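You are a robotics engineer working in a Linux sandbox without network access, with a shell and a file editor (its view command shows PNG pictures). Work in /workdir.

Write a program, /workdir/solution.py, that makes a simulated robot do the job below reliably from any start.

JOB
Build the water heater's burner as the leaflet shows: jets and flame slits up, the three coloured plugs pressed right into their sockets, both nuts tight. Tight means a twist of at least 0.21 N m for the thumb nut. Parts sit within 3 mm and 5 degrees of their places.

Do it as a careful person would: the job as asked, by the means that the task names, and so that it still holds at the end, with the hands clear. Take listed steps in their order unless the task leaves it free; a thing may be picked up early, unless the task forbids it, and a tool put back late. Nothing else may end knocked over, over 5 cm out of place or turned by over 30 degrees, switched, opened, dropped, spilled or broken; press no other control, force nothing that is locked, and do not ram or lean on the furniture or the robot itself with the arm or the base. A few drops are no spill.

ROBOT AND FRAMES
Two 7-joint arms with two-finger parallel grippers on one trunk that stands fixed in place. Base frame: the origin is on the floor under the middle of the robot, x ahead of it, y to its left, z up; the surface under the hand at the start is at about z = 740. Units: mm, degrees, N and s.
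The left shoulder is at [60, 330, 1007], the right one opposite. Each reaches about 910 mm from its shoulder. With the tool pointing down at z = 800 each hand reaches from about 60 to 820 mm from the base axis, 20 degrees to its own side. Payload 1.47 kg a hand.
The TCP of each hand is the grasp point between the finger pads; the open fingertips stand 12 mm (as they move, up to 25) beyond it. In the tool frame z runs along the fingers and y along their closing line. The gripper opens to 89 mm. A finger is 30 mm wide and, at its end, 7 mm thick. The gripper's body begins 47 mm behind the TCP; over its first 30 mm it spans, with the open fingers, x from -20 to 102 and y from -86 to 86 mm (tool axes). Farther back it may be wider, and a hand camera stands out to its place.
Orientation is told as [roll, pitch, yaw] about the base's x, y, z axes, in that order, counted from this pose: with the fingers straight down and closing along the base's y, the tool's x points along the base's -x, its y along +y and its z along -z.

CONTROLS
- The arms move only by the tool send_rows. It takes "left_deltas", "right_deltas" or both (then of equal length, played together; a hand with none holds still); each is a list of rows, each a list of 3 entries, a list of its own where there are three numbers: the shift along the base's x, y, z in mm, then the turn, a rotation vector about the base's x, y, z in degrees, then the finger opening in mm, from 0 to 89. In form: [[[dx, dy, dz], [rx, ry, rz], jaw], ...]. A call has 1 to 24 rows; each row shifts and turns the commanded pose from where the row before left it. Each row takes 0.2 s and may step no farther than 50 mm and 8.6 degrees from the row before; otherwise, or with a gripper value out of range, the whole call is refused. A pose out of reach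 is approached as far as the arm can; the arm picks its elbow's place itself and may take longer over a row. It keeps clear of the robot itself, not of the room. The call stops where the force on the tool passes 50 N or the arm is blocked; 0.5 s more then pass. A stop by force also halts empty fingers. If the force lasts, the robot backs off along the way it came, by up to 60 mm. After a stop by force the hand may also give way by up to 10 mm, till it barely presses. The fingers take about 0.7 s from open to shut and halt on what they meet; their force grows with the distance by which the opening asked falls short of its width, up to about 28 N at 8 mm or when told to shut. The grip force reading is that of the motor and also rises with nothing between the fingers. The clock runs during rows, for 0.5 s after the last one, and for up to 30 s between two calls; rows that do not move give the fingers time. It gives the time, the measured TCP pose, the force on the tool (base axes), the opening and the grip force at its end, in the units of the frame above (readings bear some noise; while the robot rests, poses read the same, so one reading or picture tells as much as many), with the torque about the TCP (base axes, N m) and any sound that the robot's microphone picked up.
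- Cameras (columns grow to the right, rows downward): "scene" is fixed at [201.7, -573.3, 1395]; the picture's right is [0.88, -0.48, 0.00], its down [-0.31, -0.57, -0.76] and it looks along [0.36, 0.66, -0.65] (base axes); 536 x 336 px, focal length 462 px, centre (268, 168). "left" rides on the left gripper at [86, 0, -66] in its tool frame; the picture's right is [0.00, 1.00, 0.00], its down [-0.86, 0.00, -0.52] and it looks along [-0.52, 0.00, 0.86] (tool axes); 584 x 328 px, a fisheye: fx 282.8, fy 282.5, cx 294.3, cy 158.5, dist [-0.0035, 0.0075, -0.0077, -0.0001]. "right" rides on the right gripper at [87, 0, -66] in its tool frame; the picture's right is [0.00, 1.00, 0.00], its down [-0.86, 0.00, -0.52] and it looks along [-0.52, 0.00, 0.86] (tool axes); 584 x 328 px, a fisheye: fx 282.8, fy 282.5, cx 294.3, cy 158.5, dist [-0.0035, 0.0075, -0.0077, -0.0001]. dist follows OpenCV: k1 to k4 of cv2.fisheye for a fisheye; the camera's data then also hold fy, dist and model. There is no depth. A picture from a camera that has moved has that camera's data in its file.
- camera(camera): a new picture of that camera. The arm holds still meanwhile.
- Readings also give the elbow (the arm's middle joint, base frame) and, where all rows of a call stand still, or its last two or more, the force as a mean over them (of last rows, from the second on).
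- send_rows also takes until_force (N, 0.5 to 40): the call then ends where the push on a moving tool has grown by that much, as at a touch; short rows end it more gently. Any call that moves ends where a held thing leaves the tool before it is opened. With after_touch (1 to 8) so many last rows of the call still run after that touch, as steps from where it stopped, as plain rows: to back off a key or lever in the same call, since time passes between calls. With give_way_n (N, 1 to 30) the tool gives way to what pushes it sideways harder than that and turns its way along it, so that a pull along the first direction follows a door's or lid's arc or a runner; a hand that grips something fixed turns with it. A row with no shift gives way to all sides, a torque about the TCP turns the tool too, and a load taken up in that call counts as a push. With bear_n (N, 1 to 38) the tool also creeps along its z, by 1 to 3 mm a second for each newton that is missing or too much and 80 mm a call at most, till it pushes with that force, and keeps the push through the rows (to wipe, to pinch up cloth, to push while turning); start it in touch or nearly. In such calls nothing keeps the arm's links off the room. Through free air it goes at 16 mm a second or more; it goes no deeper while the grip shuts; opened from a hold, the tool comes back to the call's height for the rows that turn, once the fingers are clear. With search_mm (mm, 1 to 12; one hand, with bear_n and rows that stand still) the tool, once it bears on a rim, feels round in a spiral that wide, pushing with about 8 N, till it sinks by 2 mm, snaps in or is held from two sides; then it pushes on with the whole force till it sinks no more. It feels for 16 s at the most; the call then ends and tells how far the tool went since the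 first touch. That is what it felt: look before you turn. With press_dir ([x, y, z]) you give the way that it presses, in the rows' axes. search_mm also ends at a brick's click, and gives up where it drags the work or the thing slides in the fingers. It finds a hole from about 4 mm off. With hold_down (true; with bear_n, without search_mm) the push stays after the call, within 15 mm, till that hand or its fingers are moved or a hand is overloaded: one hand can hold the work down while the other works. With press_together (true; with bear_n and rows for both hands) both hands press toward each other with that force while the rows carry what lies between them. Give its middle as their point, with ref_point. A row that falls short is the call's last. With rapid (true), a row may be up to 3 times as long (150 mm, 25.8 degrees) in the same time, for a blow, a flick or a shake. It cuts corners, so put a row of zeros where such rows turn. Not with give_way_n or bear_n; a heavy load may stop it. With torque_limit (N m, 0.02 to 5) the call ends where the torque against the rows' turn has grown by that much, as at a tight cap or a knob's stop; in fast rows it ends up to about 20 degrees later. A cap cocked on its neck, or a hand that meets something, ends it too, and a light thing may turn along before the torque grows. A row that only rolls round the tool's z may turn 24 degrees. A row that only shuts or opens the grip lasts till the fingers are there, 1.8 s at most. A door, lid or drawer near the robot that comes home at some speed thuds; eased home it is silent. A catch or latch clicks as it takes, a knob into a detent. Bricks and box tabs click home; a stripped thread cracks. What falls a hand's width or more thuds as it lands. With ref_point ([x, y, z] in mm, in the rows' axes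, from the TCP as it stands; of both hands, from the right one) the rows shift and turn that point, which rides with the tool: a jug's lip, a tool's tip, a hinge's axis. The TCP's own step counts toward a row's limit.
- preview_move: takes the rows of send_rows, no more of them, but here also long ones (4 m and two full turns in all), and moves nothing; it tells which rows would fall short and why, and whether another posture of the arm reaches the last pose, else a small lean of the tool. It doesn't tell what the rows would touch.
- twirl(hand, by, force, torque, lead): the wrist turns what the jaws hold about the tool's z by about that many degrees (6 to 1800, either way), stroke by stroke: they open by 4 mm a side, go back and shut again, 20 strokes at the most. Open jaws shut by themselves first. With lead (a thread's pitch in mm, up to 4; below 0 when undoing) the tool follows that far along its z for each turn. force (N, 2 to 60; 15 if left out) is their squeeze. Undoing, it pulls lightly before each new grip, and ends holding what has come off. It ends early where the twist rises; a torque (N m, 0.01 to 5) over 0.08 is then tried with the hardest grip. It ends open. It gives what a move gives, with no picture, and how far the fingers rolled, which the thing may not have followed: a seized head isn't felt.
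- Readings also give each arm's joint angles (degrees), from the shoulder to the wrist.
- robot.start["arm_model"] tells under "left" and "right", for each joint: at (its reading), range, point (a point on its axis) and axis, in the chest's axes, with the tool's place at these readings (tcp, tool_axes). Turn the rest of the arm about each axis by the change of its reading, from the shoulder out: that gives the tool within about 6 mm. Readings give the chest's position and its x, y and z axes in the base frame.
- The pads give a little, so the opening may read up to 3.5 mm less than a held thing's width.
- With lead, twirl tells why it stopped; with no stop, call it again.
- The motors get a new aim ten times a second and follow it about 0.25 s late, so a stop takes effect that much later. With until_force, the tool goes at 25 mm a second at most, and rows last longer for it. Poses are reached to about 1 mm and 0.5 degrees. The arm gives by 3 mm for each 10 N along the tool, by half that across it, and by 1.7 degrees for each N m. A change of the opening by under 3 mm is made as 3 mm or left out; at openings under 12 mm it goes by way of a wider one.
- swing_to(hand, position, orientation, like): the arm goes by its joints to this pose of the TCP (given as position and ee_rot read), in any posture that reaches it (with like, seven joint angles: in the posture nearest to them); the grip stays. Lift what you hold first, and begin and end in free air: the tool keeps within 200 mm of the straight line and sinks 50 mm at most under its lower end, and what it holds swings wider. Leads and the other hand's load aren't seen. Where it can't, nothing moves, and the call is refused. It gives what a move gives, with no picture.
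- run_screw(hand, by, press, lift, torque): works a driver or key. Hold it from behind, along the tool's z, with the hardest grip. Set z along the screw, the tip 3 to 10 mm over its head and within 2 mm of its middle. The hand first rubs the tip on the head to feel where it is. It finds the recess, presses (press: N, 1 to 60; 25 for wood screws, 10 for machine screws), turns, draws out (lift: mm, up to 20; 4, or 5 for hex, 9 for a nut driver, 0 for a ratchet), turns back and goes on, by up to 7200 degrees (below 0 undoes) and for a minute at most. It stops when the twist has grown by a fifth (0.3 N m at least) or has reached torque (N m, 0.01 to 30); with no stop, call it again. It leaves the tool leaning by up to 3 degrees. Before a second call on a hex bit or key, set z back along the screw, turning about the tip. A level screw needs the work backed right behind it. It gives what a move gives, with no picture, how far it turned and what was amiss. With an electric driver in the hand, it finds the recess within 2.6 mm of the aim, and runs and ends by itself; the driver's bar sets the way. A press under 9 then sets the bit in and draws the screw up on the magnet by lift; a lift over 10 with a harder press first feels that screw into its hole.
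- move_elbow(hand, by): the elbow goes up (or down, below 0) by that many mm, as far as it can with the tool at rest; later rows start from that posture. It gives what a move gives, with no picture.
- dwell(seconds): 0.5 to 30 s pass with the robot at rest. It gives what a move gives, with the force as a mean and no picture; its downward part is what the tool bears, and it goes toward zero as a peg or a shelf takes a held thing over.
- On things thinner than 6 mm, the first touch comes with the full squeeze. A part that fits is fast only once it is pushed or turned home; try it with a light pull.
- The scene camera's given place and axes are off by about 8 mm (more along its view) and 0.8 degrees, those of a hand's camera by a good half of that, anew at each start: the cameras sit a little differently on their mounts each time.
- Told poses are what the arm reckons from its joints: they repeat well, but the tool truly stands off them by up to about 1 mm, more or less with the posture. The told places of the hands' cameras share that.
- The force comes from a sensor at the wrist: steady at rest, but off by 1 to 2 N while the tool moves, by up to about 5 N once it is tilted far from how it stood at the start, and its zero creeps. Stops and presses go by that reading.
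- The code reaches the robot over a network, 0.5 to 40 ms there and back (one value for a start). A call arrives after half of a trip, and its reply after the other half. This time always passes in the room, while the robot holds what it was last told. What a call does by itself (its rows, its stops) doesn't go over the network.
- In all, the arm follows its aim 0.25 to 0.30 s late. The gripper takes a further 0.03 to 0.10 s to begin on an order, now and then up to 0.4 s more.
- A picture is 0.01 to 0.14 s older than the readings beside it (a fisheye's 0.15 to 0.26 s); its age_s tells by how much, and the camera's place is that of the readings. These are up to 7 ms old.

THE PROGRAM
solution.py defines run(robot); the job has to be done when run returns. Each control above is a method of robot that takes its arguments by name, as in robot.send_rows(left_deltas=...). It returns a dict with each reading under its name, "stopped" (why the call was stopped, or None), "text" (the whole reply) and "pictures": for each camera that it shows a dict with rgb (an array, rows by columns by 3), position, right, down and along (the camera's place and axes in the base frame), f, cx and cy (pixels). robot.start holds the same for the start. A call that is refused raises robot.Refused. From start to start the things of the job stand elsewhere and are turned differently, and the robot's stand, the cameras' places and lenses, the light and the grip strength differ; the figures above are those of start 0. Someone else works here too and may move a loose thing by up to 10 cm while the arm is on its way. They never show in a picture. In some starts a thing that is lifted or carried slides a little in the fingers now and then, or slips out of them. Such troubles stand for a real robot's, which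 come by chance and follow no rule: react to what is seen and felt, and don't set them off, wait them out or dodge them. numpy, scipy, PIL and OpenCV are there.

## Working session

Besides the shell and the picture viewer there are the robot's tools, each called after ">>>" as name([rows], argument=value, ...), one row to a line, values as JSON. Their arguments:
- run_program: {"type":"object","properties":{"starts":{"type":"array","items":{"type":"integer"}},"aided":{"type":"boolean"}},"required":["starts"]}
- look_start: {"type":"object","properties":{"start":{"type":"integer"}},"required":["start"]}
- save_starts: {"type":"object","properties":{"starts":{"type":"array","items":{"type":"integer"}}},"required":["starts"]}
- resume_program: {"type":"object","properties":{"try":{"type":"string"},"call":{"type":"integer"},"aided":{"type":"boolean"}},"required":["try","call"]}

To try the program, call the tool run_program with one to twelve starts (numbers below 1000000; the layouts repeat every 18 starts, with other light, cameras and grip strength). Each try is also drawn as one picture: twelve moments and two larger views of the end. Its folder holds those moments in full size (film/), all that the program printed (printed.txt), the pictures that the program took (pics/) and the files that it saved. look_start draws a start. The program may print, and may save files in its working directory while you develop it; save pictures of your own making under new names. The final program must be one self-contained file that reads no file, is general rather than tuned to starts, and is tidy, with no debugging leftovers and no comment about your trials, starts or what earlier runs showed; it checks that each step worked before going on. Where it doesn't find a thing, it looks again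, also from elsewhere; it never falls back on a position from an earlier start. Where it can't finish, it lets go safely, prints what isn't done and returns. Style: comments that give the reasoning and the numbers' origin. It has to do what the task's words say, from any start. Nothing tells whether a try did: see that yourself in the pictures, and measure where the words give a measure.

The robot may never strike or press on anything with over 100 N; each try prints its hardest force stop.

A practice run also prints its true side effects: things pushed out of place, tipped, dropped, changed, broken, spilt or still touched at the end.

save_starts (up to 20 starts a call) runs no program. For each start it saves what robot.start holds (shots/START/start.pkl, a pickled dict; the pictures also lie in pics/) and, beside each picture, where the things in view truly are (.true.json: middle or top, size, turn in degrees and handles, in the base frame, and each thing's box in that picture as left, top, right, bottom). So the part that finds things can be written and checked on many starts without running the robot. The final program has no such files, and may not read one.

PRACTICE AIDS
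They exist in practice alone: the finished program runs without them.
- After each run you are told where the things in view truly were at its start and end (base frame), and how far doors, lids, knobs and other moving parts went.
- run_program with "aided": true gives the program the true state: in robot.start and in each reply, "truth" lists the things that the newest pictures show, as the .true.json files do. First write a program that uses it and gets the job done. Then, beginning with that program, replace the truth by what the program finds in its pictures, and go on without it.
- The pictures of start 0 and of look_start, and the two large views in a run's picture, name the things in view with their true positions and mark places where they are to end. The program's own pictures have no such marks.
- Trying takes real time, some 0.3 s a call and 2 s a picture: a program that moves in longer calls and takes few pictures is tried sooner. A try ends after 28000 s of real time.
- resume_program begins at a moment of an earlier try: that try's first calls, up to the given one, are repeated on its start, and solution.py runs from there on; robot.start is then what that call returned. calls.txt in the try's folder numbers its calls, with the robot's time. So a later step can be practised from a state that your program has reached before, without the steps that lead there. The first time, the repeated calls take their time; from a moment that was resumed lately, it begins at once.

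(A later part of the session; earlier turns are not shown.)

```bash
cd /workdir && cat src/f_arm.py src/g_plan.py
```

```text
# ---------------------------------------------------------------------------------------------
# The arms.
# ---------------------------------------------------------------------------------------------

# The links at zero joint angles, as robot.start["arm_model"] gives them.
UPPER, FORE, WRIST = np.array([[52.5, 0, 293], [-77.5, 0, 342.5], [-76, 0, 247]])
OPEN = 89.0


def shoulder(side):
    return np.array([60.0, 330.0 * side, 1007.0])


def posture(tool, side):
    """The easiest posture that reaches a pose, as (strain, last joint's angle, wrist, elbow), or None.

    The last joint's angle is tried in steps; the other six follow from it in closed form."""
    q7 = np.arange(-160, 161, 2.0)
    r6 = (tool @ turn(2, -q7 - 180))[:, :3, :3]
    reach = np.einsum("nji,nj->ni", r6, tool[:3, 3] - r6 @ WRIST - shoulder(side))
    length = norm(reach)
    bend = (length ** 2 - UPPER @ UPPER - FORE @ FORE) / (2 * norm(UPPER) * norm(FORE))
    q4 = np.degrees(np.arccos(np.clip(bend, -1, 1))) + heading(UPPER[::-2]) - heading(FORE[::-2])
    span = turn(1, -q4)[:, :3, :3] @ UPPER + FORE
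    sine = -reach[:, 1] / span[:, 0]
    q5 = np.degrees(np.arcsin(np.clip(sine, -1, 1)))
    q6 = np.degrees(np.arctan2(span[:, 0] * np.cos(np.radians(q5)), span[:, 2])
                    - np.arctan2(reach[:, 0], reach[:, 2]))
    q6 = (q6 + 140) % 360 - 140
    r4 = r6 @ (turn(1, -q6) @ turn(2, -q5))[:, :3, :3]
    swivel = np.degrees(np.arcsin(r4[:, 2, 1]))
    # The arm is straight at 649 mm; the wrist is singular at q6 = 0; the last joint ends at 175.
    good = (length < 642) & (length > 250) & (abs(sine) < 1) & (q6 > 14) & (q6 < 165) & (abs(swivel) < 30)
    if not good.any():
        return None
    comfort = (swivel / 15) ** 2 + (q5 / 80) ** 2
    strain = (comfort + np.maximum(length - 600, 0) / 20 + np.maximum(abs(q7) - 140, 0) / 10
              + np.maximum(30 - q6, 0) / 10)
    best = np.argmin(np.where(good, comfort + length / 20, np.inf))
    wrist = tool[:3, 3] - r6[best] @ WRIST
    return (strain[best], q7[best], wrist, wrist - r4[best] @ FORE) if abs(q7[best]) < 158 else None


def lean_and_yaw(tool):
    """An orientation as a yaw about the vertical, followed by the least lean (a rotation vector)."""
    axis = np.cross([0, 0, -1.0], tool[:3, 2])
    lean = axis / (norm(axis) + 1e-12) * heading([-tool[2, 2], norm(axis)])
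    return lean, heading((nudge(np.r_[0, 0, 0, -lean]) @ tool @ DOWN)[:3, 0])


def line(start, goal, side, step=40.0):
    """Poses along a straight line, in steps that fit into rows.

    The last joint cannot pass the yaw at which the camera points to the shoulder, so a wide
    turn goes the way round that avoids it."""
    (lean0, yaw0), (lean1, yaw1) = lean_and_yaw(start), lean_and_yaw(goal)
    sweep = (yaw1 - yaw0 + 180) % 360 - 180
    if abs(sweep) > 12:
        bearing0, bearing1 = (heading(apply(t, [0, 0, -WRIST[2]]) - shoulder(side)) for t in (start, goal))
        sweep = bearing1 + (yaw1 - bearing1) % 360 - bearing0 - (yaw0 - bearing0) % 360
    way = goal[:3, 3] - start[:3, 3]
    count = max(1, int(np.ceil(max(norm(way) / step, (norm(lean1 - lean0) + abs(sweep)) / 7))))
    return [nudge(np.r_[start[:3, 3] + t * way, lean0 + t * (lean1 - lean0)]) @ turn(2, yaw0 + t * sweep) @ DOWN
            for t in np.arange(1, count + 1) / count]


class Arm:
    def __init__(self, robot, name):
        self.robot, self.name, self.side = robot, name, 1 if name == "left" else -1
        self.camera = Camera()
        self.jaw = OPEN
        self.held = self.taken = None  # the part in the fingers, in tool axes: as last seen and as taken
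        self.heard = ""
        self.read(robot.start)
        self.unloaded = self.force  # the force reading in free air

    def read(self, reply):
        self.tool = shift(*reply[self.name + "_position"])
        self.tool[:3, :3] = Rotation.from_euler("xyz", reply[self.name + "_ee_rot"], degrees=True).as_matrix()
        self.tool = self.tool @ DOWN
        self.force = np.array(reply[self.name + "_ft_force"], float)
        self.width = reply[self.name + "_grip_width"]
        self.joints = np.array(reply[self.name + "_joint angles"], float)
        self.stopped = reply["stopped"] or ("out of reach" if "out of reach" in reply["text"] else None)
        self.heard += "".join(line for line in reply["text"].split("\n") if line.startswith("heard"))

    def follow(self, poses, **options):
        """Sends rows through the poses. They count from the measured pose, so no error adds up."""
        for first in range(0, len(poses), 24):
            batch = poses[first:first + 24]
            rows = [[(b[:3, 3] - a[:3, 3]).tolist(), rotvec(b @ inv(a)).tolist(), float(self.jaw)]
                    for a, b in zip([self.tool] + batch, batch)]
            self.read(self.robot.send_rows(**{self.name + "_deltas": rows}, **options))
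            if self.stopped:
                break
        return not self.stopped

    def go(self, goal, step=40.0, **options):
        return self.follow(line(self.tool, goal, self.side, step), **options)

    def rest(self, rows=2, **options):
        return self.follow([self.tool] * rows, **options)

    def settle(self, goal):
        """Gets closer to a pose than one move does. The arm ignores steps under a millimetre, so each
        correction goes by way of a point 3 mm higher; half of each error is chance and is left alone."""
        for _ in range(5):
            error = (self.tool - goal)[:2, 3]
            if norm(error) < 0.35:
                break
            self.follow([shift(*error * min(0.5, 0.4 / norm(error)), z) @ goal for z in (3, 1.5, 0)])

    def press(self, newtons):
        """Pushes straight down with a force, and gives way to what pushes sideways. With no force it
        takes a push back, so that the arm does not spring when the fingers let go."""
        for _ in range(8):
            excess = self.force - self.unloaded - [0, 0, newtons]
            if norm(excess) < 3:
                break
            # The arm gives by 0.3 mm a newton along the tool and by half of that across; the pads add to it.
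            way = 0.18 * (excess + self.tool[:3, 2] * (self.tool[:3, 2] @ excess))
            self.follow([shift(*share * way) @ self.tool for share in (1 / 3, 2 / 3, 1, 1)])

    def roll_to(self, angle):
        """Turns the last joint to an angle."""
        sweep = angle - self.joints[6]
        self.follow([self.tool @ turn(2, a) for a in np.linspace(0, sweep, int(abs(sweep) / 8) + 2)[1:]])

    def grip(self, opening):
        self.jaw = opening
        self.rest(3)

    def unwind(self):
        """Move by move the shoulder's first and third joints wind against each other, toward their ends.
        This brings a parked arm back to its plain posture."""
        plain = [-self.side * heading(self.tool[:3, 3] - shoulder(self.side)), -35, 0, 127, 0, 89, 0]
        if abs(self.joints - plain)[[0, 2]].max() > 30:
            angles = Rotation.from_matrix((self.tool @ DOWN)[:3, :3]).as_euler("xyz", degrees=True)
            self.read(self.robot.swing_to(hand=self.name, position=self.tool[:3, 3].tolist(),
                                          orientation=angles.tolist(), like=plain))

    def body(self):
        """The hand as a thing that hides others."""
        return Thing(Shape([*finger_solids(self.width, 1.0), *HAND], step=200.0), self.tool)

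    def look(self):
        self.rest(1)  # a picture is up to 0.26 s old, so the hand has to be still for that long
        self.unloaded = self.force
        picture = self.robot.camera(camera=self.name)["pictures"][self.name]
        return View(picture, self.camera, self.tool, self.width)


# ---------------------------------------------------------------------------------------------
# Planning: clearance, grasps, and ways through the air.
# ---------------------------------------------------------------------------------------------

# The hand behind the fingers, in tool axes: body, motor, camera on its bracket, and wrist.
HAND = np.array([np.r_[box((-22, 34), (-52, 52), (-47,)), box((-38, 38), (-52, 52), (-160,))],
                 box((-58, -30), (-20, 20), (-122, -82)),
                 [(x, y, z) for x, z in ((98, -63), (113, -86), (84, -102), (69, -81)) for y in (-17, 17)],
                 [(x, y, z) for x, z in ((75, -88), (84, -100), (34, -128), (34, -112)) for y in (-10, 10)],
                 box((-40, 40), (-40, 40), (-290, -160))])
HAND_AXES = np.array([(1, 0, 0), (0, 1, 0), (0, 0, 1), (0, 1, 1), (0, -1, 1), (4, 0, 3), (-3, 0, 4), (-7, 0, 1)], float)
CUBE = box(*[(-45, 45)] * 3)  # a piece of the forearm
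MARGINS = np.array([0, 0, 1, 2] * 2 + [4] * len(HAND) + [10] * 3)  # the farther from the fingertips, the less sure
ROOMY = 12.0  # more clearance than this is no better
UP = np.array([0.0, 0.0, 1.0])


def separation(solids, axes, way, things):
    """For each convex solid, its least distance from the things as it moves along `way`.

    Convex solids are at least as far apart as the gap between their shadows on any axis."""
    least = np.full(len(solids), 2 * ROOMY)
    ends = np.concatenate([solids, solids + way], 1)
    low, high = ends.min((0, 1)) - 2 * ROOMY, ends.max((0, 1)) + 2 * ROOMY
    for thing in things:
        corners, own = apply(thing.pose, thing.shape.corners), thing.pose[:3, :3].T
        if (corners.min(0) < high).all() and (corners.max(0) > low).all():
            crossed = np.cross(np.r_[axes[:3], [UP]][:, None], np.r_[own, axes[:3]]).reshape(-1, 3)
            tried = np.r_[axes, thing.shape.axes @ own, crossed[norm(crossed) > 0.05]]
            tried /= norm(tried)[:, None]
            a, b, first = ends @ tried.T, corners @ tried.T, thing.shape.first_corner
            gaps = np.maximum(a.min(1)[:, None] - np.maximum.reduceat(b, first),
                              np.minimum.reduceat(b, first) - a.max(1)[:, None])
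            least = np.minimum(least, gaps.max(2).min(1))
    return least


def clearance(tool, side, opening, things, way=np.zeros(3)):
    """How much room the arm has at a pose and along a way from it, and its posture (None if out of reach)."""
    reached = posture(tool, side)
    if reached is None:
        return -np.inf, None
    wrist, elbow = reached[2:]
    forearm = [CUBE @ tool[:3, :3].T + wrist + share * (elbow - wrist) for share in (0, 0.25, 0.5)]
    solids = np.r_[apply(tool, np.r_[finger_solids(opening), HAND]), forearm]
    room = solids[..., 2].min(1) - TABLE
    room[(MARGINS == 0) & (room > 0.7)] = ROOMY  # the table's height is well known: fingertips may come close
    room = np.minimum(room, separation(solids, HAND_AXES @ tool[:3, :3].T, way, things))
    return min((room - MARGINS).min(), ROOMY), reached


def pinch(width, low, top, along=0.0, yaw=0.0, pitch=0.0, roll=0.0):
    """The tool's pose for a part that lies along x on z = 0. The fingers reach down to `low`; what
    they have below `top` is centred `along` the part, counted toward the camera."""
    tool = turn(0, roll) @ turn(1, pitch) @ DOWN
    tip = fingertip(width)
    pads = apply(tool, box(np.arange(-15, 16, 2), (0,), np.arange(tip, tip - 40, -2)))
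    lift = low - pads[:, 2].min()
    x, y, _ = pads[pads[:, 2] + lift < top].mean(0)
    return turn(2, yaw) @ shift(-along - x, -y, lift) @ tool


class Grasp:
    """A way to hold a part. `tool` is the tool's pose in the part's axes and `level` the same for
    laying the part down. `fits` is whether it can be put into the burner like this."""

    def __init__(self, tool, width, cost, fits=False, level=None, slack=8.0):
        self.tool, self.width, self.cost, self.fits = tool, width, cost, fits
        self.level = tool if level is None else level
        self.opening = width + slack


def across(width, low, top, alongs, cost=0.0, rolls=(0,)):
    """Grasps across a long part; the first of `alongs` is the best. A roll about the part's length
    takes it by a diagonal, which reaches farther; that is undone to lay it down."""
    return [Grasp(pinch(width, low, top, along, yaw, pitch, roll), width,
                  cost + abs(along - alongs[0]) / 20 + abs(pitch) / 12 + abs(roll) / 15, not roll,
                  pinch(width, max(low, 1.5), top, along, yaw, pitch))
            for along in alongs for pitch in PITCHES for yaw in (0, 180) for roll in rolls]


def plug_grasps(colour):
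    """A lying plug has to be stood up, so a grasp that fits leans over its tip by 40 degrees or more;
    with the camera on the upper side it also shows the pin."""
    back = inv(PLUG_KINDS[colour].rests[0][0])
    grasps = []
    for yaw, pitch, along in itertools.product((0, 180), range(-60, 61, 10), (0, -4, 4)):
        tool = back @ shift(-2) @ pinch(2 * BODY, 1.2, 13, along, yaw, pitch)
        lean = np.degrees(np.arccos(-tool[2, 2]))  # from upright, once the plug stands
        cost = abs(along) / 4 + (abs(lean - 40) / 20 + (yaw > 0) if lean < 52 else abs(pitch) / 20)
        grasps.append(Grasp(tool, 2 * BODY, cost, lean < 52))
    return grasps


def prying_grasps(colour, count=3000):
    """For a plug in a tight place, many more grasps: a little askew on its body, on its pin or
    its tip alone, or end to end."""
    back = inv(PLUG_KINDS[colour].rests[0][0])
    pin, _, tip = (np.ptp(solid[:, 0]) for solid in PLUGS[colour].solids)
    grasps = []
    for n, (a, b, c, d) in enumerate(2 * qmc.Halton(4, scramble=False).random(count) - 1):
        width, middle, pitch, cost = [(2 * BODY, shift(-4 + 17 * a) @ turn(2, 12 * d), 50 * b, 2),
                                      (2 * BODY, shift(-4 + 17 * a, 1.5 * d), 50 * b, 2),
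                                      (pin, shift(-36 + 3 * a), 25 * b, 5), (tip, shift(29 + 5 * a), 25 * b, 4 + 6 / tip),
                                      (60, shift(2 * d, 9 * a * np.cos(b)) @ turn(2, 90), 45 * b, 5)][n % 7 % 5]
        roll = c * 140 / (width + 3)  # no more than lets both fingers reach below the plug's axis
        tool = middle @ pinch(width, 1.0 + abs(c) * 2.2 + np.sin(np.radians(abs(roll))) * 4, 13, 0,
                              180 * (n // 7 % 2), pitch, np.clip(roll, -10, 10))
        grasps.append(Grasp(back @ tool, width, cost + abs(b) + abs(c) + abs(d), slack=6))
    return grasps


PITCHES = (0, -15, 15, -30, 30, -45, 45)
# The manifold and the strap are taken off centre, so that the camera sees one end. Fingertips go
# 12 mm down a bar, where they still fit between two, and stay above the underside of strap and nuts.
GRASPS = {MANIFOLDS: across(18, 6, 18, (15, 0, 30, -15, 45, -30, -45)) + across(24, 6, 18, (0,), 3, (-20, 20)),
          BARS: across(12, 42, 55, (0, 10, -10, 20, -20, 30, -30)),
          STRAPS: across(22, 1.5, 9, (40, 20, 0)) + across(24, -0.5, 10, (0, 30, -30), 3, (-25, -18, 18, 25)),
          NUTS: [Grasp(pinch(28, 3, 14, 0, yaw, pitch), 28, abs(pitch) / 12, pitch == 0)
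                 for yaw in range(0, 360, 15) for pitch in PITCHES],
          **{kind: plug_grasps(colour) for colour, kind in PLUG_KINDS.items()}}
LIFT = 50.0  # how far the hand comes and goes straight


def lift_way(tool):
    """The way up along which the fingers slide off a part."""
    way = UP - tool[2, 1] * tool[:3, 1]
    return LIFT * way / norm(way)


def stance_cost(tool, side, opening, things):
    """What speaks against coming down to a pose with the fingers this far open; inf if it cannot be."""
    way = lift_way(tool)
    room, reached = clearance(tool, side, opening, things, way)
    if room < 0.5 or posture(shift(*way) @ tool, side) is None:
        return np.inf
    return 8 / room + reached[0]


def options(grasps, poses, things):
    """All (cost, side, grasp, pose) with which a part at one of the poses can be held, the best first."""
    tried = ((grasp.cost + stance_cost(pose @ grasp.tool, side, grasp.opening, things), side, grasp, pose)
             for grasp in grasps for pose in poses for side in (1, -1))
    return sorted((option for option in tried if option[0] < np.inf), key=lambda option: option[0])


def free_spots(thing, things):
    """Poses in which a part can be laid down in the open: the roomiest and nearest first."""
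    solid = np.zeros(COLUMNS.shape[:2], np.uint8)
    for other in things:
        for corners in other.shape.solids:
            cells = ((apply(other.pose, corners)[:, 1::-1] - TOP[0, ::-1]) / GRID).astype(np.int32)
            cv2.fillConvexPoly(solid, cv2.convexHull(cells), 1)
    room = GRID * cv2.distanceTransform(1 - solid, cv2.DIST_L2, 5)
    spots = []
    for x, y, yaw in itertools.product(range(360, 741, 30), range(-330, 331, 30), range(0, 360, 30)):
        pose = shift(x, y, TABLE) @ turn(2, yaw) @ thing.kind.rests[0][0]
        cells = ((apply(pose, thing.shape.points[::5])[:, :2] - TOP[0]) / GRID).astype(int)
        if cells[:, 0].min() > 5 and room[tuple(cells.T)].min() > 15:
            spots.append((min(room[tuple(cells.T)].min(), 60) - gap(pose, thing.pose)[0] / 25, pose))
    return [pose for _, pose in sorted(spots, key=lambda spot: -spot[0])]


def plan_move(thing, targets, things, grasps):
    """How to take a part toward one of its target poses: (side, grasp, where to put it, whether that is
    a target), or None. Where no one grasp suits both ends, it is first laid down somewhere handier."""
    picks = options(grasps, [thing.pose], things)
    if thing.kind.name in SOCKETS and (not picks or picks[0][0] > 5):
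        picks = options(grasps + prying_grasps(thing.kind.name), [thing.pose], things)
    places = options([grasp for grasp in grasps if grasp.fits], targets, things)
    direct = [(cost + more, side, grasp, target, True) for cost, side, grasp, _ in picks
              for more, other_side, other, target in places if other is grasp and other_side == side]
    best = min(direct, key=lambda plan: plan[0], default=(np.inf,))
    detour = 6  # what a second handling is worth
    if picks and places and best[0] > picks[0][0] + places[0][0] + detour:
        second = {(side, grasp): cost for cost, side, grasp, _ in places[::-1]}
        second = sorted(second.items(), key=lambda item: item[1])[:6]
        for spot in free_spots(thing, things)[:450:3]:
            first, side, grasp = min(((cost + stance_cost(spot @ grasp.level, side, grasp.opening, things), side, grasp)
                                      for cost, side, grasp, _ in picks[:4]), key=lambda option: option[0])
            if first + second[0][1] + detour < best[0]:
                again = min(cost + stance_cost(spot @ other.tool, hand, other.opening, things)
                            for (hand, other), cost in second)
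                best = min(best, (first + again + detour, side, grasp, spot, False), key=lambda plan: plan[0])
    return best[1:] if best[0] < np.inf else None


def passable(poses, side, opening, things, load, least):
    """Whether the arm can follow the poses, with room for itself and its load (corners in tool axes)."""
    last = None
    for pose, following in zip(poses, poses[1:] + poses[-1:]):
        way = following[:3, 3] - pose[:3, 3]
        room, reached = clearance(pose, side, opening, things, way)
        if room < least or (last and abs(reached[1] - last[1]) > 60):
            return False
        if load is not None and separation(apply(pose, load)[None], pose[:3, :3].T, way, things)[0] < 2 * least:
            return False
        last = reached
    return True


def plan_way(start, goal, side, opening, things, load=None):
    """Poses from start to goal: up, across and down, as low as is roomy. Where the far reach or a
    leaflet is in the way, the hand draws back toward the middle of its reach as it rises."""
    middle = np.array([450.0, 150.0 * side, 0.0])
    lowest = max(min(start[2, 3], goal[2, 3]), TABLE + 110)  # above the bars, wherever they have been put

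    def leaving(pose, height, share):
        rise = max(height - pose[2, 3], 0)
        straight = next((z for z in np.arange(rise, 0, -15) if posture(shift(z=z + 10) @ pose, side)), 0)
        return [pose, shift(z=straight) @ pose, shift(*share * (middle - pose[:3, 3])[:2], rise) @ pose]

    def legs(corners):
        return [pose for a, b in zip(corners, corners[1:]) if max(gap(a, b)) > 0.1 for pose in line(a, b, side)]

    for rise, share in sorted(itertools.product(range(0, 241, 30), (0, 0.15, 0.3, 0.6, 1)), key=lambda t: t[0] + 200 * t[1]):
        out, back = (leaving(pose, lowest + rise, share) for pose in (start, goal))
        if (passable(out, side, opening, things, load, -1) and passable(back, side, opening, things, load, -1)
                and passable([out[2]] + legs([out[2], back[2]]), side, opening, things, load, 7)):
            return legs(out + back[::-1])
    return None
```

```bash
cd /workdir && cat src/a_geom.py src/b_parts.py src/c_view.py
```

```text
import itertools

import cv2
import numpy as np
from scipy.ndimage import map_coordinates
from scipy.optimize import approx_fprime, least_squares
from scipy.spatial import ConvexHull
from scipy.spatial.transform import Rotation
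from scipy.stats import qmc

# ---------------------------------------------------------------------------------------------
# Poses. A pose is a 4 x 4 matrix; lengths are in mm, angles in degrees.
# ---------------------------------------------------------------------------------------------

TABLE = 740.0  # height of the work top, from the task
DOWN = np.diag([-1.0, 1.0, -1.0, 1.0])  # the tool at zero roll, pitch and yaw


def turn(axis, angle):
    """The pose (or stack of poses) of a turn about x, y or z (0, 1, 2)."""
    angle = np.radians(angle)
    i, j = (axis + 1) % 3, (axis + 2) % 3
    pose = np.tile(np.eye(4), np.shape(angle) + (1, 1))
    pose[..., i, i] = pose[..., j, j] = np.cos(angle)
    pose[..., j, i], pose[..., i, j] = np.sin(angle), -np.sin(angle)
    return pose


def shift(x=0.0, y=0.0, z=0.0):
    pose = np.eye(4)
    pose[:3, 3] = x, y, z
    return pose


def nudge(six):
    """The pose of a shift and a rotation vector."""
    pose = shift(*six[:3])
    pose[:3, :3] = Rotation.from_rotvec(six[3:], degrees=True).as_matrix()
    return pose


def rotvec(pose):
    return Rotation.from_matrix(pose[:3, :3]).as_rotvec(degrees=True)


def inv(pose):
    return np.linalg.inv(pose)


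def apply(pose, points):
    return np.asarray(points, float) @ pose[:3, :3].T + pose[:3, 3]


def norm(vectors):
    return np.linalg.norm(vectors, axis=-1)


def heading(vector):
    return np.degrees(np.arctan2(vector[1], vector[0]))


def gap(a, b):
    """Distance and angle between two poses."""
    return norm(a[:3, 3] - b[:3, 3]), norm(rotvec(inv(a) @ b))


# ---------------------------------------------------------------------------------------------
# Shapes: unions of convex solids, with sample points along their edges.
# ---------------------------------------------------------------------------------------------


def box(xs, ys, zs):
    return np.array(list(itertools.product(xs, ys, zs)), float)


def circle(x, y, z, radius, sides=20):
    a = np.arange(sides) * 2 * np.pi / sides
    return np.c_[x + radius * np.cos(a), y + radius * np.sin(a), np.full(sides, z)]


def rod(x, y, z0, z1, r0, r1=None):
    """An upright cylinder or cone."""
    return np.r_[circle(x, y, z0, r0), circle(x, y, z1, r1 or r0)]


class Shape:
    """Solids are corner lists; marks are closed outlines on faces that look up (holes)."""

    def __init__(self, solids, marks=(), step=3.0):
        self.solids = solids
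        planes, edges = [], []
        for index, corners in enumerate(solids):
            hull = ConvexHull(corners)
            planes.append(np.unique(hull.equations.round(5) + 0.0, axis=0))
            for face, others in enumerate(hull.neighbors):
                for k, other in enumerate(others):
                    n1, n2 = hull.equations[[face, other], :3]
                    if face < other and n1 @ n2 < 0.999:
                        a, b = corners[np.delete(hull.simplices[face], k)]
                        edges.append((a, b, n1, n2, n1 @ n2 < 0.8, index))
        up = np.array([0.0, 0.0, 1.0])
        for outline in marks:
            edges += [(a, b, up, up, True, -1) for a, b in zip(outline, np.roll(outline, 1, 0))]
        self.planes = np.concatenate(planes)
        self.first = np.cumsum([0] + [len(p) for p in planes[:-1]])
        rows = []
        for a, b, n1, n2, sharp, index in edges:
            count = max(1, round(norm(b - a) / step))
            rows += [np.r_[a + (b - a) * (i + 0.5) / count, (b - a) / norm(b - a), n1, n2, sharp, index,
                           norm(b - a) / count] for i in range(count)]
        rows = np.array(rows)
        # Where two solids join there is no edge to be seen.
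        depth = np.maximum.reduceat(rows[:, :3] @ self.planes[:, :3].T + self.planes[:, 3], self.first, 1)
        rows = rows[((depth < 0.05).sum(1) < 2) | (rows[:, 13] < 0)]
        self.points, self.tangents, self.n1, self.n2 = (rows[:, i:i + 3] for i in (0, 3, 6, 9))
        self.sharp, self.solid, self.lengths = rows[:, 12] > 0, rows[:, 13].astype(int), rows[:, 14]
        self.corners = np.concatenate(solids)
        self.first_corner = np.cumsum([0] + [len(corners) for corners in solids[:-1]])
        normals = self.planes[:, :3].round(1) * np.sign(self.planes[:, :3] @ [0.9, 0.31, 0.1])[:, None]
        self.axes = np.unique(normals + 0.0, axis=0)

    def hides(self, points, eye):
        """Which of the points the shape hides from the eye (all in the shape's own axes)."""
        height = points @ self.planes[:, :3].T + self.planes[:, 3]
        rate = (eye - points) @ self.planes[:, :3].T + 1e-9
        at = -height / rate
        enter = np.maximum.reduceat(np.where(rate < 0, at, 0), self.first, 1)
        leave = np.minimum.reduceat(np.where(rate > 0, at, 1), self.first, 1)
        return (np.maximum(enter, 0) < np.minimum(leave, 1)).any(1)

    def shown(self, eye):
        """Indices of the edge samples that the eye sees: outlines and sharp creases."""
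        one = np.sum((eye - self.points) * self.n1, 1) > 0
        two = np.sum((eye - self.points) * self.n2, 1) > 0
        seen = np.flatnonzero((one != two) | (one & two & self.sharp))
        lifted = self.points[seen] + 0.2 * (self.n1[seen] + self.n2[seen])
        return seen[~self.hides(lifted, eye)]


# ---------------------------------------------------------------------------------------------
# The parts, as measured in close pictures. Each has its origin in the middle of its underside.
# ---------------------------------------------------------------------------------------------

SLOTS = (-75, -45, -15, 15, 45, 75)  # along the frame's x, from the white socket's side
SOCKETS = {"white": (-40, 3.9), "blue": (0, 5.2), "red": (40, 3.6)}  # x and the hole's radius
SOCKET_Y, SOCKET_TOP = -79.0, 51.8
STUD_X, STUD_TOP, POST_TOP = 112.8, 106.4, 86.7
FLOOR, SLOT_BOTTOM = 3.2, 31.6


def frame_shape():
    solids = [box((-125.1, 125.1), (-58.6, 58.6), (0, FLOOR)), box((-55.6, 55.6), (-94, -58.9), (0, 33.6))]
    cuts = [-97.7] + [x + side * 6.4 for x in SLOTS for side in (-1, 1)] + [97.7]
    for s in (-1, 1):
        wall, comb = (s * 55.6, s * 58.9), (s * 38.4, s * 41.7)
        solids += [np.r_[box((-97.7, 97.7), wall, (FLOOR, 42.9)), box((-97.7, 97.7), (s * 57.2, wall[1]), (48.1,))],
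                   box((-97.7, 97.7), comb, (FLOOR, SLOT_BOTTOM)),
                   box((s * 105.4, s * 120.9), (-11.6, 11.6), (FLOOR, POST_TOP)),
                   rod(s * STUD_X, 0, POST_TOP, STUD_TOP, 3),
                   box((s * 95.6, s * 97.5), (-9.5, 9.5), (FLOOR, 15.6))]
        solids += [box((s * 72, s * 97.5), (t * 9.5, t * 11.4), (FLOOR, 15.6)) for t in (-1, 1)]
        for a, b in zip(cuts[::2], cuts[1::2]):  # the combs' teeth, chamfered toward the slots
            tip = a + 2.8 * (a > -97), b - 2.8 * (b < 97)
            solids.append(np.r_[box((a, b), comb, (SLOT_BOTTOM, 46.6)), box(tip, comb, (52.1,))])
    solids += [rod(x, SOCKET_Y, 33.6, SOCKET_TOP, 10.7) for x, _ in SOCKETS.values()]
    return Shape(solids, [circle(x, SOCKET_Y, SOCKET_TOP, hole, 12) for x, hole in SOCKETS.values()], 4.0)


def plug_shape(pin, root, point):
    """A plug's origin is where its body meets its pin; z runs toward the long tip."""
    shape = Shape([rod(0, 0, -PIN, 0, pin), np.r_[rod(0, 0, 0, 20.5, BODY), circle(0, 0, 23.2, 4.9)],
                   rod(0, 0, 23.2, 45.3, root, point)], step=2.0)
    if point < 1.5:  # a thin, shiny wire shows its highlights rather than its edges
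        shape.lengths[shape.solid == 2] *= 0.25
    return shape


PIN, BODY = 14.5, 7.5  # a plug's pin's length and its body's radius
FRAME = frame_shape()
MANIFOLD = Shape([box((-94.8, 94.8), (-8.9, 8.9), (0, 18))] + [rod(x, 0, 18, 26.2, 3.9, 1.3) for x in SLOTS])
BAR = Shape([box((-54.7, 54.7), (-5.9, 5.9), (0, 54.6))])
STRAP = Shape([box((-125, 125), (-11, 11), (0, 8.7))], [circle(s * STUD_X, 0, 8.7, 3.5, 12) for s in (-1, 1)])
NUT = Shape([rod(0, 0, 4.2, 14, 13.9), rod(0, 0, 0, 4.2, 7)], [circle(0, 0, 14, 2.9, 12)])
PLUGS = {"white": plug_shape(3.8, 1.1, 1.1), "blue": plug_shape(4.8, 3.4, 4.6), "red": plug_shape(3.1, 2.9, 2.0)}
# A leaflet is a board that leans back from its foot; a stand fills the space behind it.
BOARD = Shape([np.r_[box((-210.5, 210.5), (0, 2), (1,)), box((-210.5, 210.5), (150, 152), (267,))]], step=8.0)
LEAFLET = Shape([np.r_[BOARD.corners, box((-210.5, 210.5), (195,), (0,))]], step=100.0)


def fingertip(opening):
    """How far the fingers end beyond the TCP: they swing on links 55 mm long."""
    return np.sqrt(55 ** 2 - ((opening - 19) / 2) ** 2) - 29.7


def finger_solids(opening, grow=0.0):
    """In tool axes, for each finger: its pad, its thicker back, its heel, and the knuckle that drives it."""
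    tip, half = fingertip(opening), opening / 2
    outlines = ((15, ((half - grow, tip), (half + 7, tip), (half + 7, tip - 45), (half - grow, tip - 45))),
                (15, ((half + 3, tip - 14), (half + 13, tip - 14), (half + 13, tip - 75), (half + 3, tip - 75))),
                (12, ((half + 13, tip - 43), (half + 26, tip - 56), (half + 26, tip - 75), (half + 13, tip - 75))),
                (7, ((half + 26, tip - 56), (51 + 0.78 * half, -37 - 0.72 * half), (52, -90), (half, tip - 75))))
    return [np.array([(x, s * (y + grow * (y > half)), z + grow) for y, z in outline for x in (-wide - grow, wide + grow)])
            for s in (-1, 1) for wide, outline in outlines]


# Straight stretches of the outline that the open fingers show to their own camera, in tool axes.
FINGER_OUTLINE = np.concatenate([np.linspace(a, b, 12) * (1, s, 1) for s in (-1, 1) for a, b in (
    ((12, 55.0, -20), (12, 55.0, -2)), ((12, 48.5, 13.1), (12, 53.0, 13.1)),
    ((10, 45.4, 11.8), (-12, 45.4, 11.8)), ((-16, 45.4, 8), (-16, 45.4, -20)))])


# ---------------------------------------------------------------------------------------------
# Pictures, and fitting shapes to their edges.
# ---------------------------------------------------------------------------------------------


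def sample(image, pixels):
    """Bilinear look-up for a 2-D array of pixel places."""
    pixels = pixels.astype(np.float32)
    return cv2.remap(image, pixels[..., 0], pixels[..., 1], cv2.INTER_LINEAR)


class Camera:
    """What is learned of a hand camera, for all its pictures."""

    def __init__(self):
        self.mount = np.zeros(6)  # corrects its told place: a shift and a turn about the TCP, in tool axes
        self.table = np.ones(3)  # the table's colour as it sees it


class View:
    """A picture of a hand camera."""

    def __init__(self, picture, camera, tool, opening):
        self.camera, self.mount, self.tool, self.opening = camera, camera.mount, tool, opening
        self.told = np.eye(4)
        self.told[:3] = np.array([picture[k] for k in ("right", "down", "along", "position")]).T
        self.focal = np.array([picture["f"], picture["fy"]])
        self.centre = np.array([picture["cx"], picture["cy"]])
        self.dist = np.asarray(picture["dist"], float)
        self.rgb = picture["rgb"]
        self.size = np.array(self.rgb.shape[1::-1])
        # The square root evens out the contrast between the dark frame and the light parts.
        self.tone = cv2.GaussianBlur(np.sqrt(self.rgb.astype(np.float32) / 255), (0, 0), 0.6)
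        self.free = self.clear_of_fingers()

    @property
    def pose(self):
        return self.tool @ nudge(self.mount) @ inv(self.tool) @ self.told

    def lens(self, local):
        """Pixels of points given in the camera's axes (OpenCV's fisheye model)."""
        radius = np.hypot(local[..., 0], local[..., 1]) + 1e-9
        angle = np.arctan2(radius, local[..., 2])
        bent = angle * np.polyval(np.r_[self.dist[::-1], 1], np.minimum(angle, 1.3) ** 2)
        return local[..., :2] * (bent / radius)[..., None] * self.focal + self.centre

    def project(self, points):
        return self.lens(apply(inv(self.pose), points))

    def outline(self, solid, pose):
        """The pixel outline of a convex solid; its sides bend in the fisheye, so they are subdivided."""
        between = np.linspace(solid[:, None], solid[None], 5).reshape(-1, 3)
        return cv2.convexHull(self.project(apply(pose, between)).round().astype(np.int32))

    def clear_of_fingers(self):
        """Mask of the pixels that show the room: inside the lens's image circle and beside the fingers."""
        pixels = np.stack(np.meshgrid(*map(np.arange, self.size)), -1)
        mask = (norm((pixels - self.centre) / self.focal) < 1.0).astype(np.uint8)
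        for solid in finger_solids(self.opening, 1.5 if self.mount.any() else 8.0):
            cv2.fillConvexPoly(mask, self.outline(solid, self.tool), 0)
        return cv2.erode(mask, np.ones((5, 5), np.uint8), borderValue=0) > 0

    def covers(self, pixels):
        column, row = np.moveaxis(np.clip(pixels.round(), 0, self.size - 1).astype(int), -1, 0)
        return self.free[row, column]

    def tint(self, rgb):
        """Red over green, blue over green and lightness, as logarithms and relative to the table."""
        red, green, blue = np.moveaxis(np.log((rgb + 2.0) / self.camera.table), -1, 0)
        return np.stack([red - green, blue - green, (red + green + blue) / 3], -1)


class Edges:
    """The edges of a shape that one view should show, and where it really shows them."""

    STEP = 0.025  # a change of tone per pixel that is about three times the cameras' grain

    def __init__(self, view, shape, pose, others, width):
        eye = view.pose[:3, 3]
        index = shape.shown(apply(inv(pose), eye))
        index = index[view.covers(view.project(apply(pose, shape.points[index])))]
        for other in others:
            back = inv(other.pose)
            index = index[~other.shape.hides(apply(back @ pose, shape.points[index]), apply(back, eye))]
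        self.index, points = index, shape.points[index]
        seen = inv(view.pose) @ pose
        local = apply(seen, points)
        self.pixels = view.lens(local)
        rates = np.stack([view.lens(local + 0.1 * axis) - self.pixels for axis in np.eye(3)], -1) / 0.1
        along = np.einsum("nij,nj->ni", rates, shape.tangents[index] @ seen[:3, :3].T)
        # An edge seen from afar or end-on has fewer pixels of its own than it has samples.
        self.weight = np.minimum(norm(along) * shape.lengths[index] / 3, 1.0)
        along /= norm(along)[:, None] + 1e-9
        across = along[:, ::-1] * [1, -1]
        # How each sample moves across its edge as the shape or the camera shifts and turns.
        slope = np.einsum("ni,nij->nj", across, rates)
        own, in_tool = slope @ seen[:3, :3], slope @ (inv(view.pose) @ view.tool)[:3, :3]
        self.by_pose = np.c_[own, np.radians(np.cross(points, own))]
        self.by_mount = -np.c_[in_tool, np.radians(np.cross(apply(inv(view.tool) @ pose, points), in_tool))]
        self.offset = self.trust = np.zeros(0)
        if len(index):
            self.measure(view, along, across, width)

    def measure(self, view, along, across, width):
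        """Offset and trust of the picture's best edge within about `width` pixels of each sample."""
        reach = np.ceil(2.5 * width) + 1
        steps = np.arange(-reach, reach + 0.1, 0.5)
        line = self.pixels[:, None] + steps[:, None] * across[:, None]
        tone = sum(sample(view.tone, line + k * along[:, None]) for k in (-1.2, 0, 1.2)) / 3
        change = norm(tone[:, 2:] - tone[:, :-2])
        left, mid, right, steps = change[:, :-2], change[:, 1:-1], change[:, 2:], steps[2:-2]
        trust = mid ** 2 / (mid ** 2 + self.STEP ** 2) * ((mid >= left) & (mid > right))
        best = np.argmax(trust * np.exp(-0.5 * (steps / width) ** 2), 1)
        at = np.arange(len(best)), best
        fine = 0.25 * (right[at] - left[at]) / (2 * mid[at] - left[at] - right[at] + 1e-9)
        self.offset, self.trust = steps[best] + np.clip(fine, -0.25, 0.25), trust[at]


FLAT = (4, 4, 0, 0, 0, 4)  # the doubt in a first guess of a thing that lies on something level
FIXED = (0,) * 6


def fit(shape, pose, views, doubt=FLAT, axes=None, others=(), widths=(3, 2, 1.3, 0.9, 0.9), mount_doubt=FIXED):
    """Moves a shape till its edges lie on those of the pictures; returns its pose and the match (0 to 1).

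    `doubt` is that of the first guess, along and about `axes` (a pose; the base's axes at the shape if
    left out). `others` may hide it. With `mount_doubt` the views are of one camera, whose
    correction is fitted too, in place."""
    local = inv(pose) @ (shift(*pose[:3, 3]) if axes is None else axes)
    turned, lever = local[:3, :3], np.radians(np.cross(local[:3, 3], local[:3, :3].T).T)
    basis = np.block([[turned, lever], [np.zeros((3, 3)), turned]]) * doubt
    total = np.zeros(12)
    for width in widths:
        edges = [Edges(view, shape, pose, others, width) for view in views]
        slopes = np.concatenate([np.c_[e.by_pose @ basis, e.by_mount * mount_doubt] for e in edges])
        offset, trust, weight = np.concatenate([[e.offset, e.trust, e.weight] for e in edges], 1)
        step = np.zeros(12)
        for _ in range(6):
            pull = weight * trust / (width ** 2 + 4 * (offset - slopes @ step) ** 2)
            step = np.linalg.solve(slopes.T @ (slopes * pull[:, None]) + np.eye(12), slopes.T @ (pull * offset) - total)
        total += step
        pose = pose @ nudge(basis @ step[:6])
        views[0].mount += step[6:] * mount_doubt
    hits = weight * trust * np.exp(-((offset - slopes @ step) ** 2))
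    return pose, hits.sum() / (weight.sum() + 5)


def place_camera(views):
    """Finds a camera's true place on its hand. Only the open fingers are dark in all its pictures."""
    view = views[0]
    light = np.sort([v.tone.mean(2) for v in views], 0)[-3:].mean(0)
    light = cv2.resize(light, None, fx=3, fy=3, interpolation=cv2.INTER_CUBIC)
    back, finger = np.percentile(light[600:, 400:1400], (60, 8))  # the fingers fill a fifth of this patch
    dark = (light < (back + finger) / 2).astype(np.uint8)
    depth = cv2.distanceTransform(dark, cv2.DIST_L2, 5) - cv2.distanceTransform(1 - dark, cv2.DIST_L2, 5)
    outline = apply(view.tool, FINGER_OUTLINE)

    def off_outline(place):
        view.mount[:3] = place
        pixels = np.clip(view.project(outline) * 3 + 1, 0, np.array(depth.shape[::-1]) - 1)
        return map_coordinates(depth, pixels.T[::-1], order=1) / 3

    place = view.mount[:3].copy()
    for scale in (10, 3, 1):
        place = least_squares(off_outline, place, loss="cauchy", f_scale=scale,
                              jac=lambda at: approx_fprime(at, off_outline, 0.3)).x
    view.mount[:3] = place
    for view in views:
        view.free = view.clear_of_fingers()


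def balance_camera(views):
    """Finds the table's colour: the commonest one in the middle of the pictures."""
    colours = np.concatenate([v.rgb[40:-40:6, 100:-100:6][v.free[40:-40:6, 100:-100:6]] for v in views]) + 2.0
    bluish = colours[:, 2] / colours[:, 0]  # the table is bluer than paper, wood and steel
    table = np.median(colours[bluish > np.median(bluish)], 0)
    for _ in range(5):
        ratio = np.log(colours / table)
        table = np.median(colours[(np.ptp(ratio, axis=1) < 0.1) & (abs(ratio[:, 1]) < 0.4)], 0)
    views[0].camera.table = table
```

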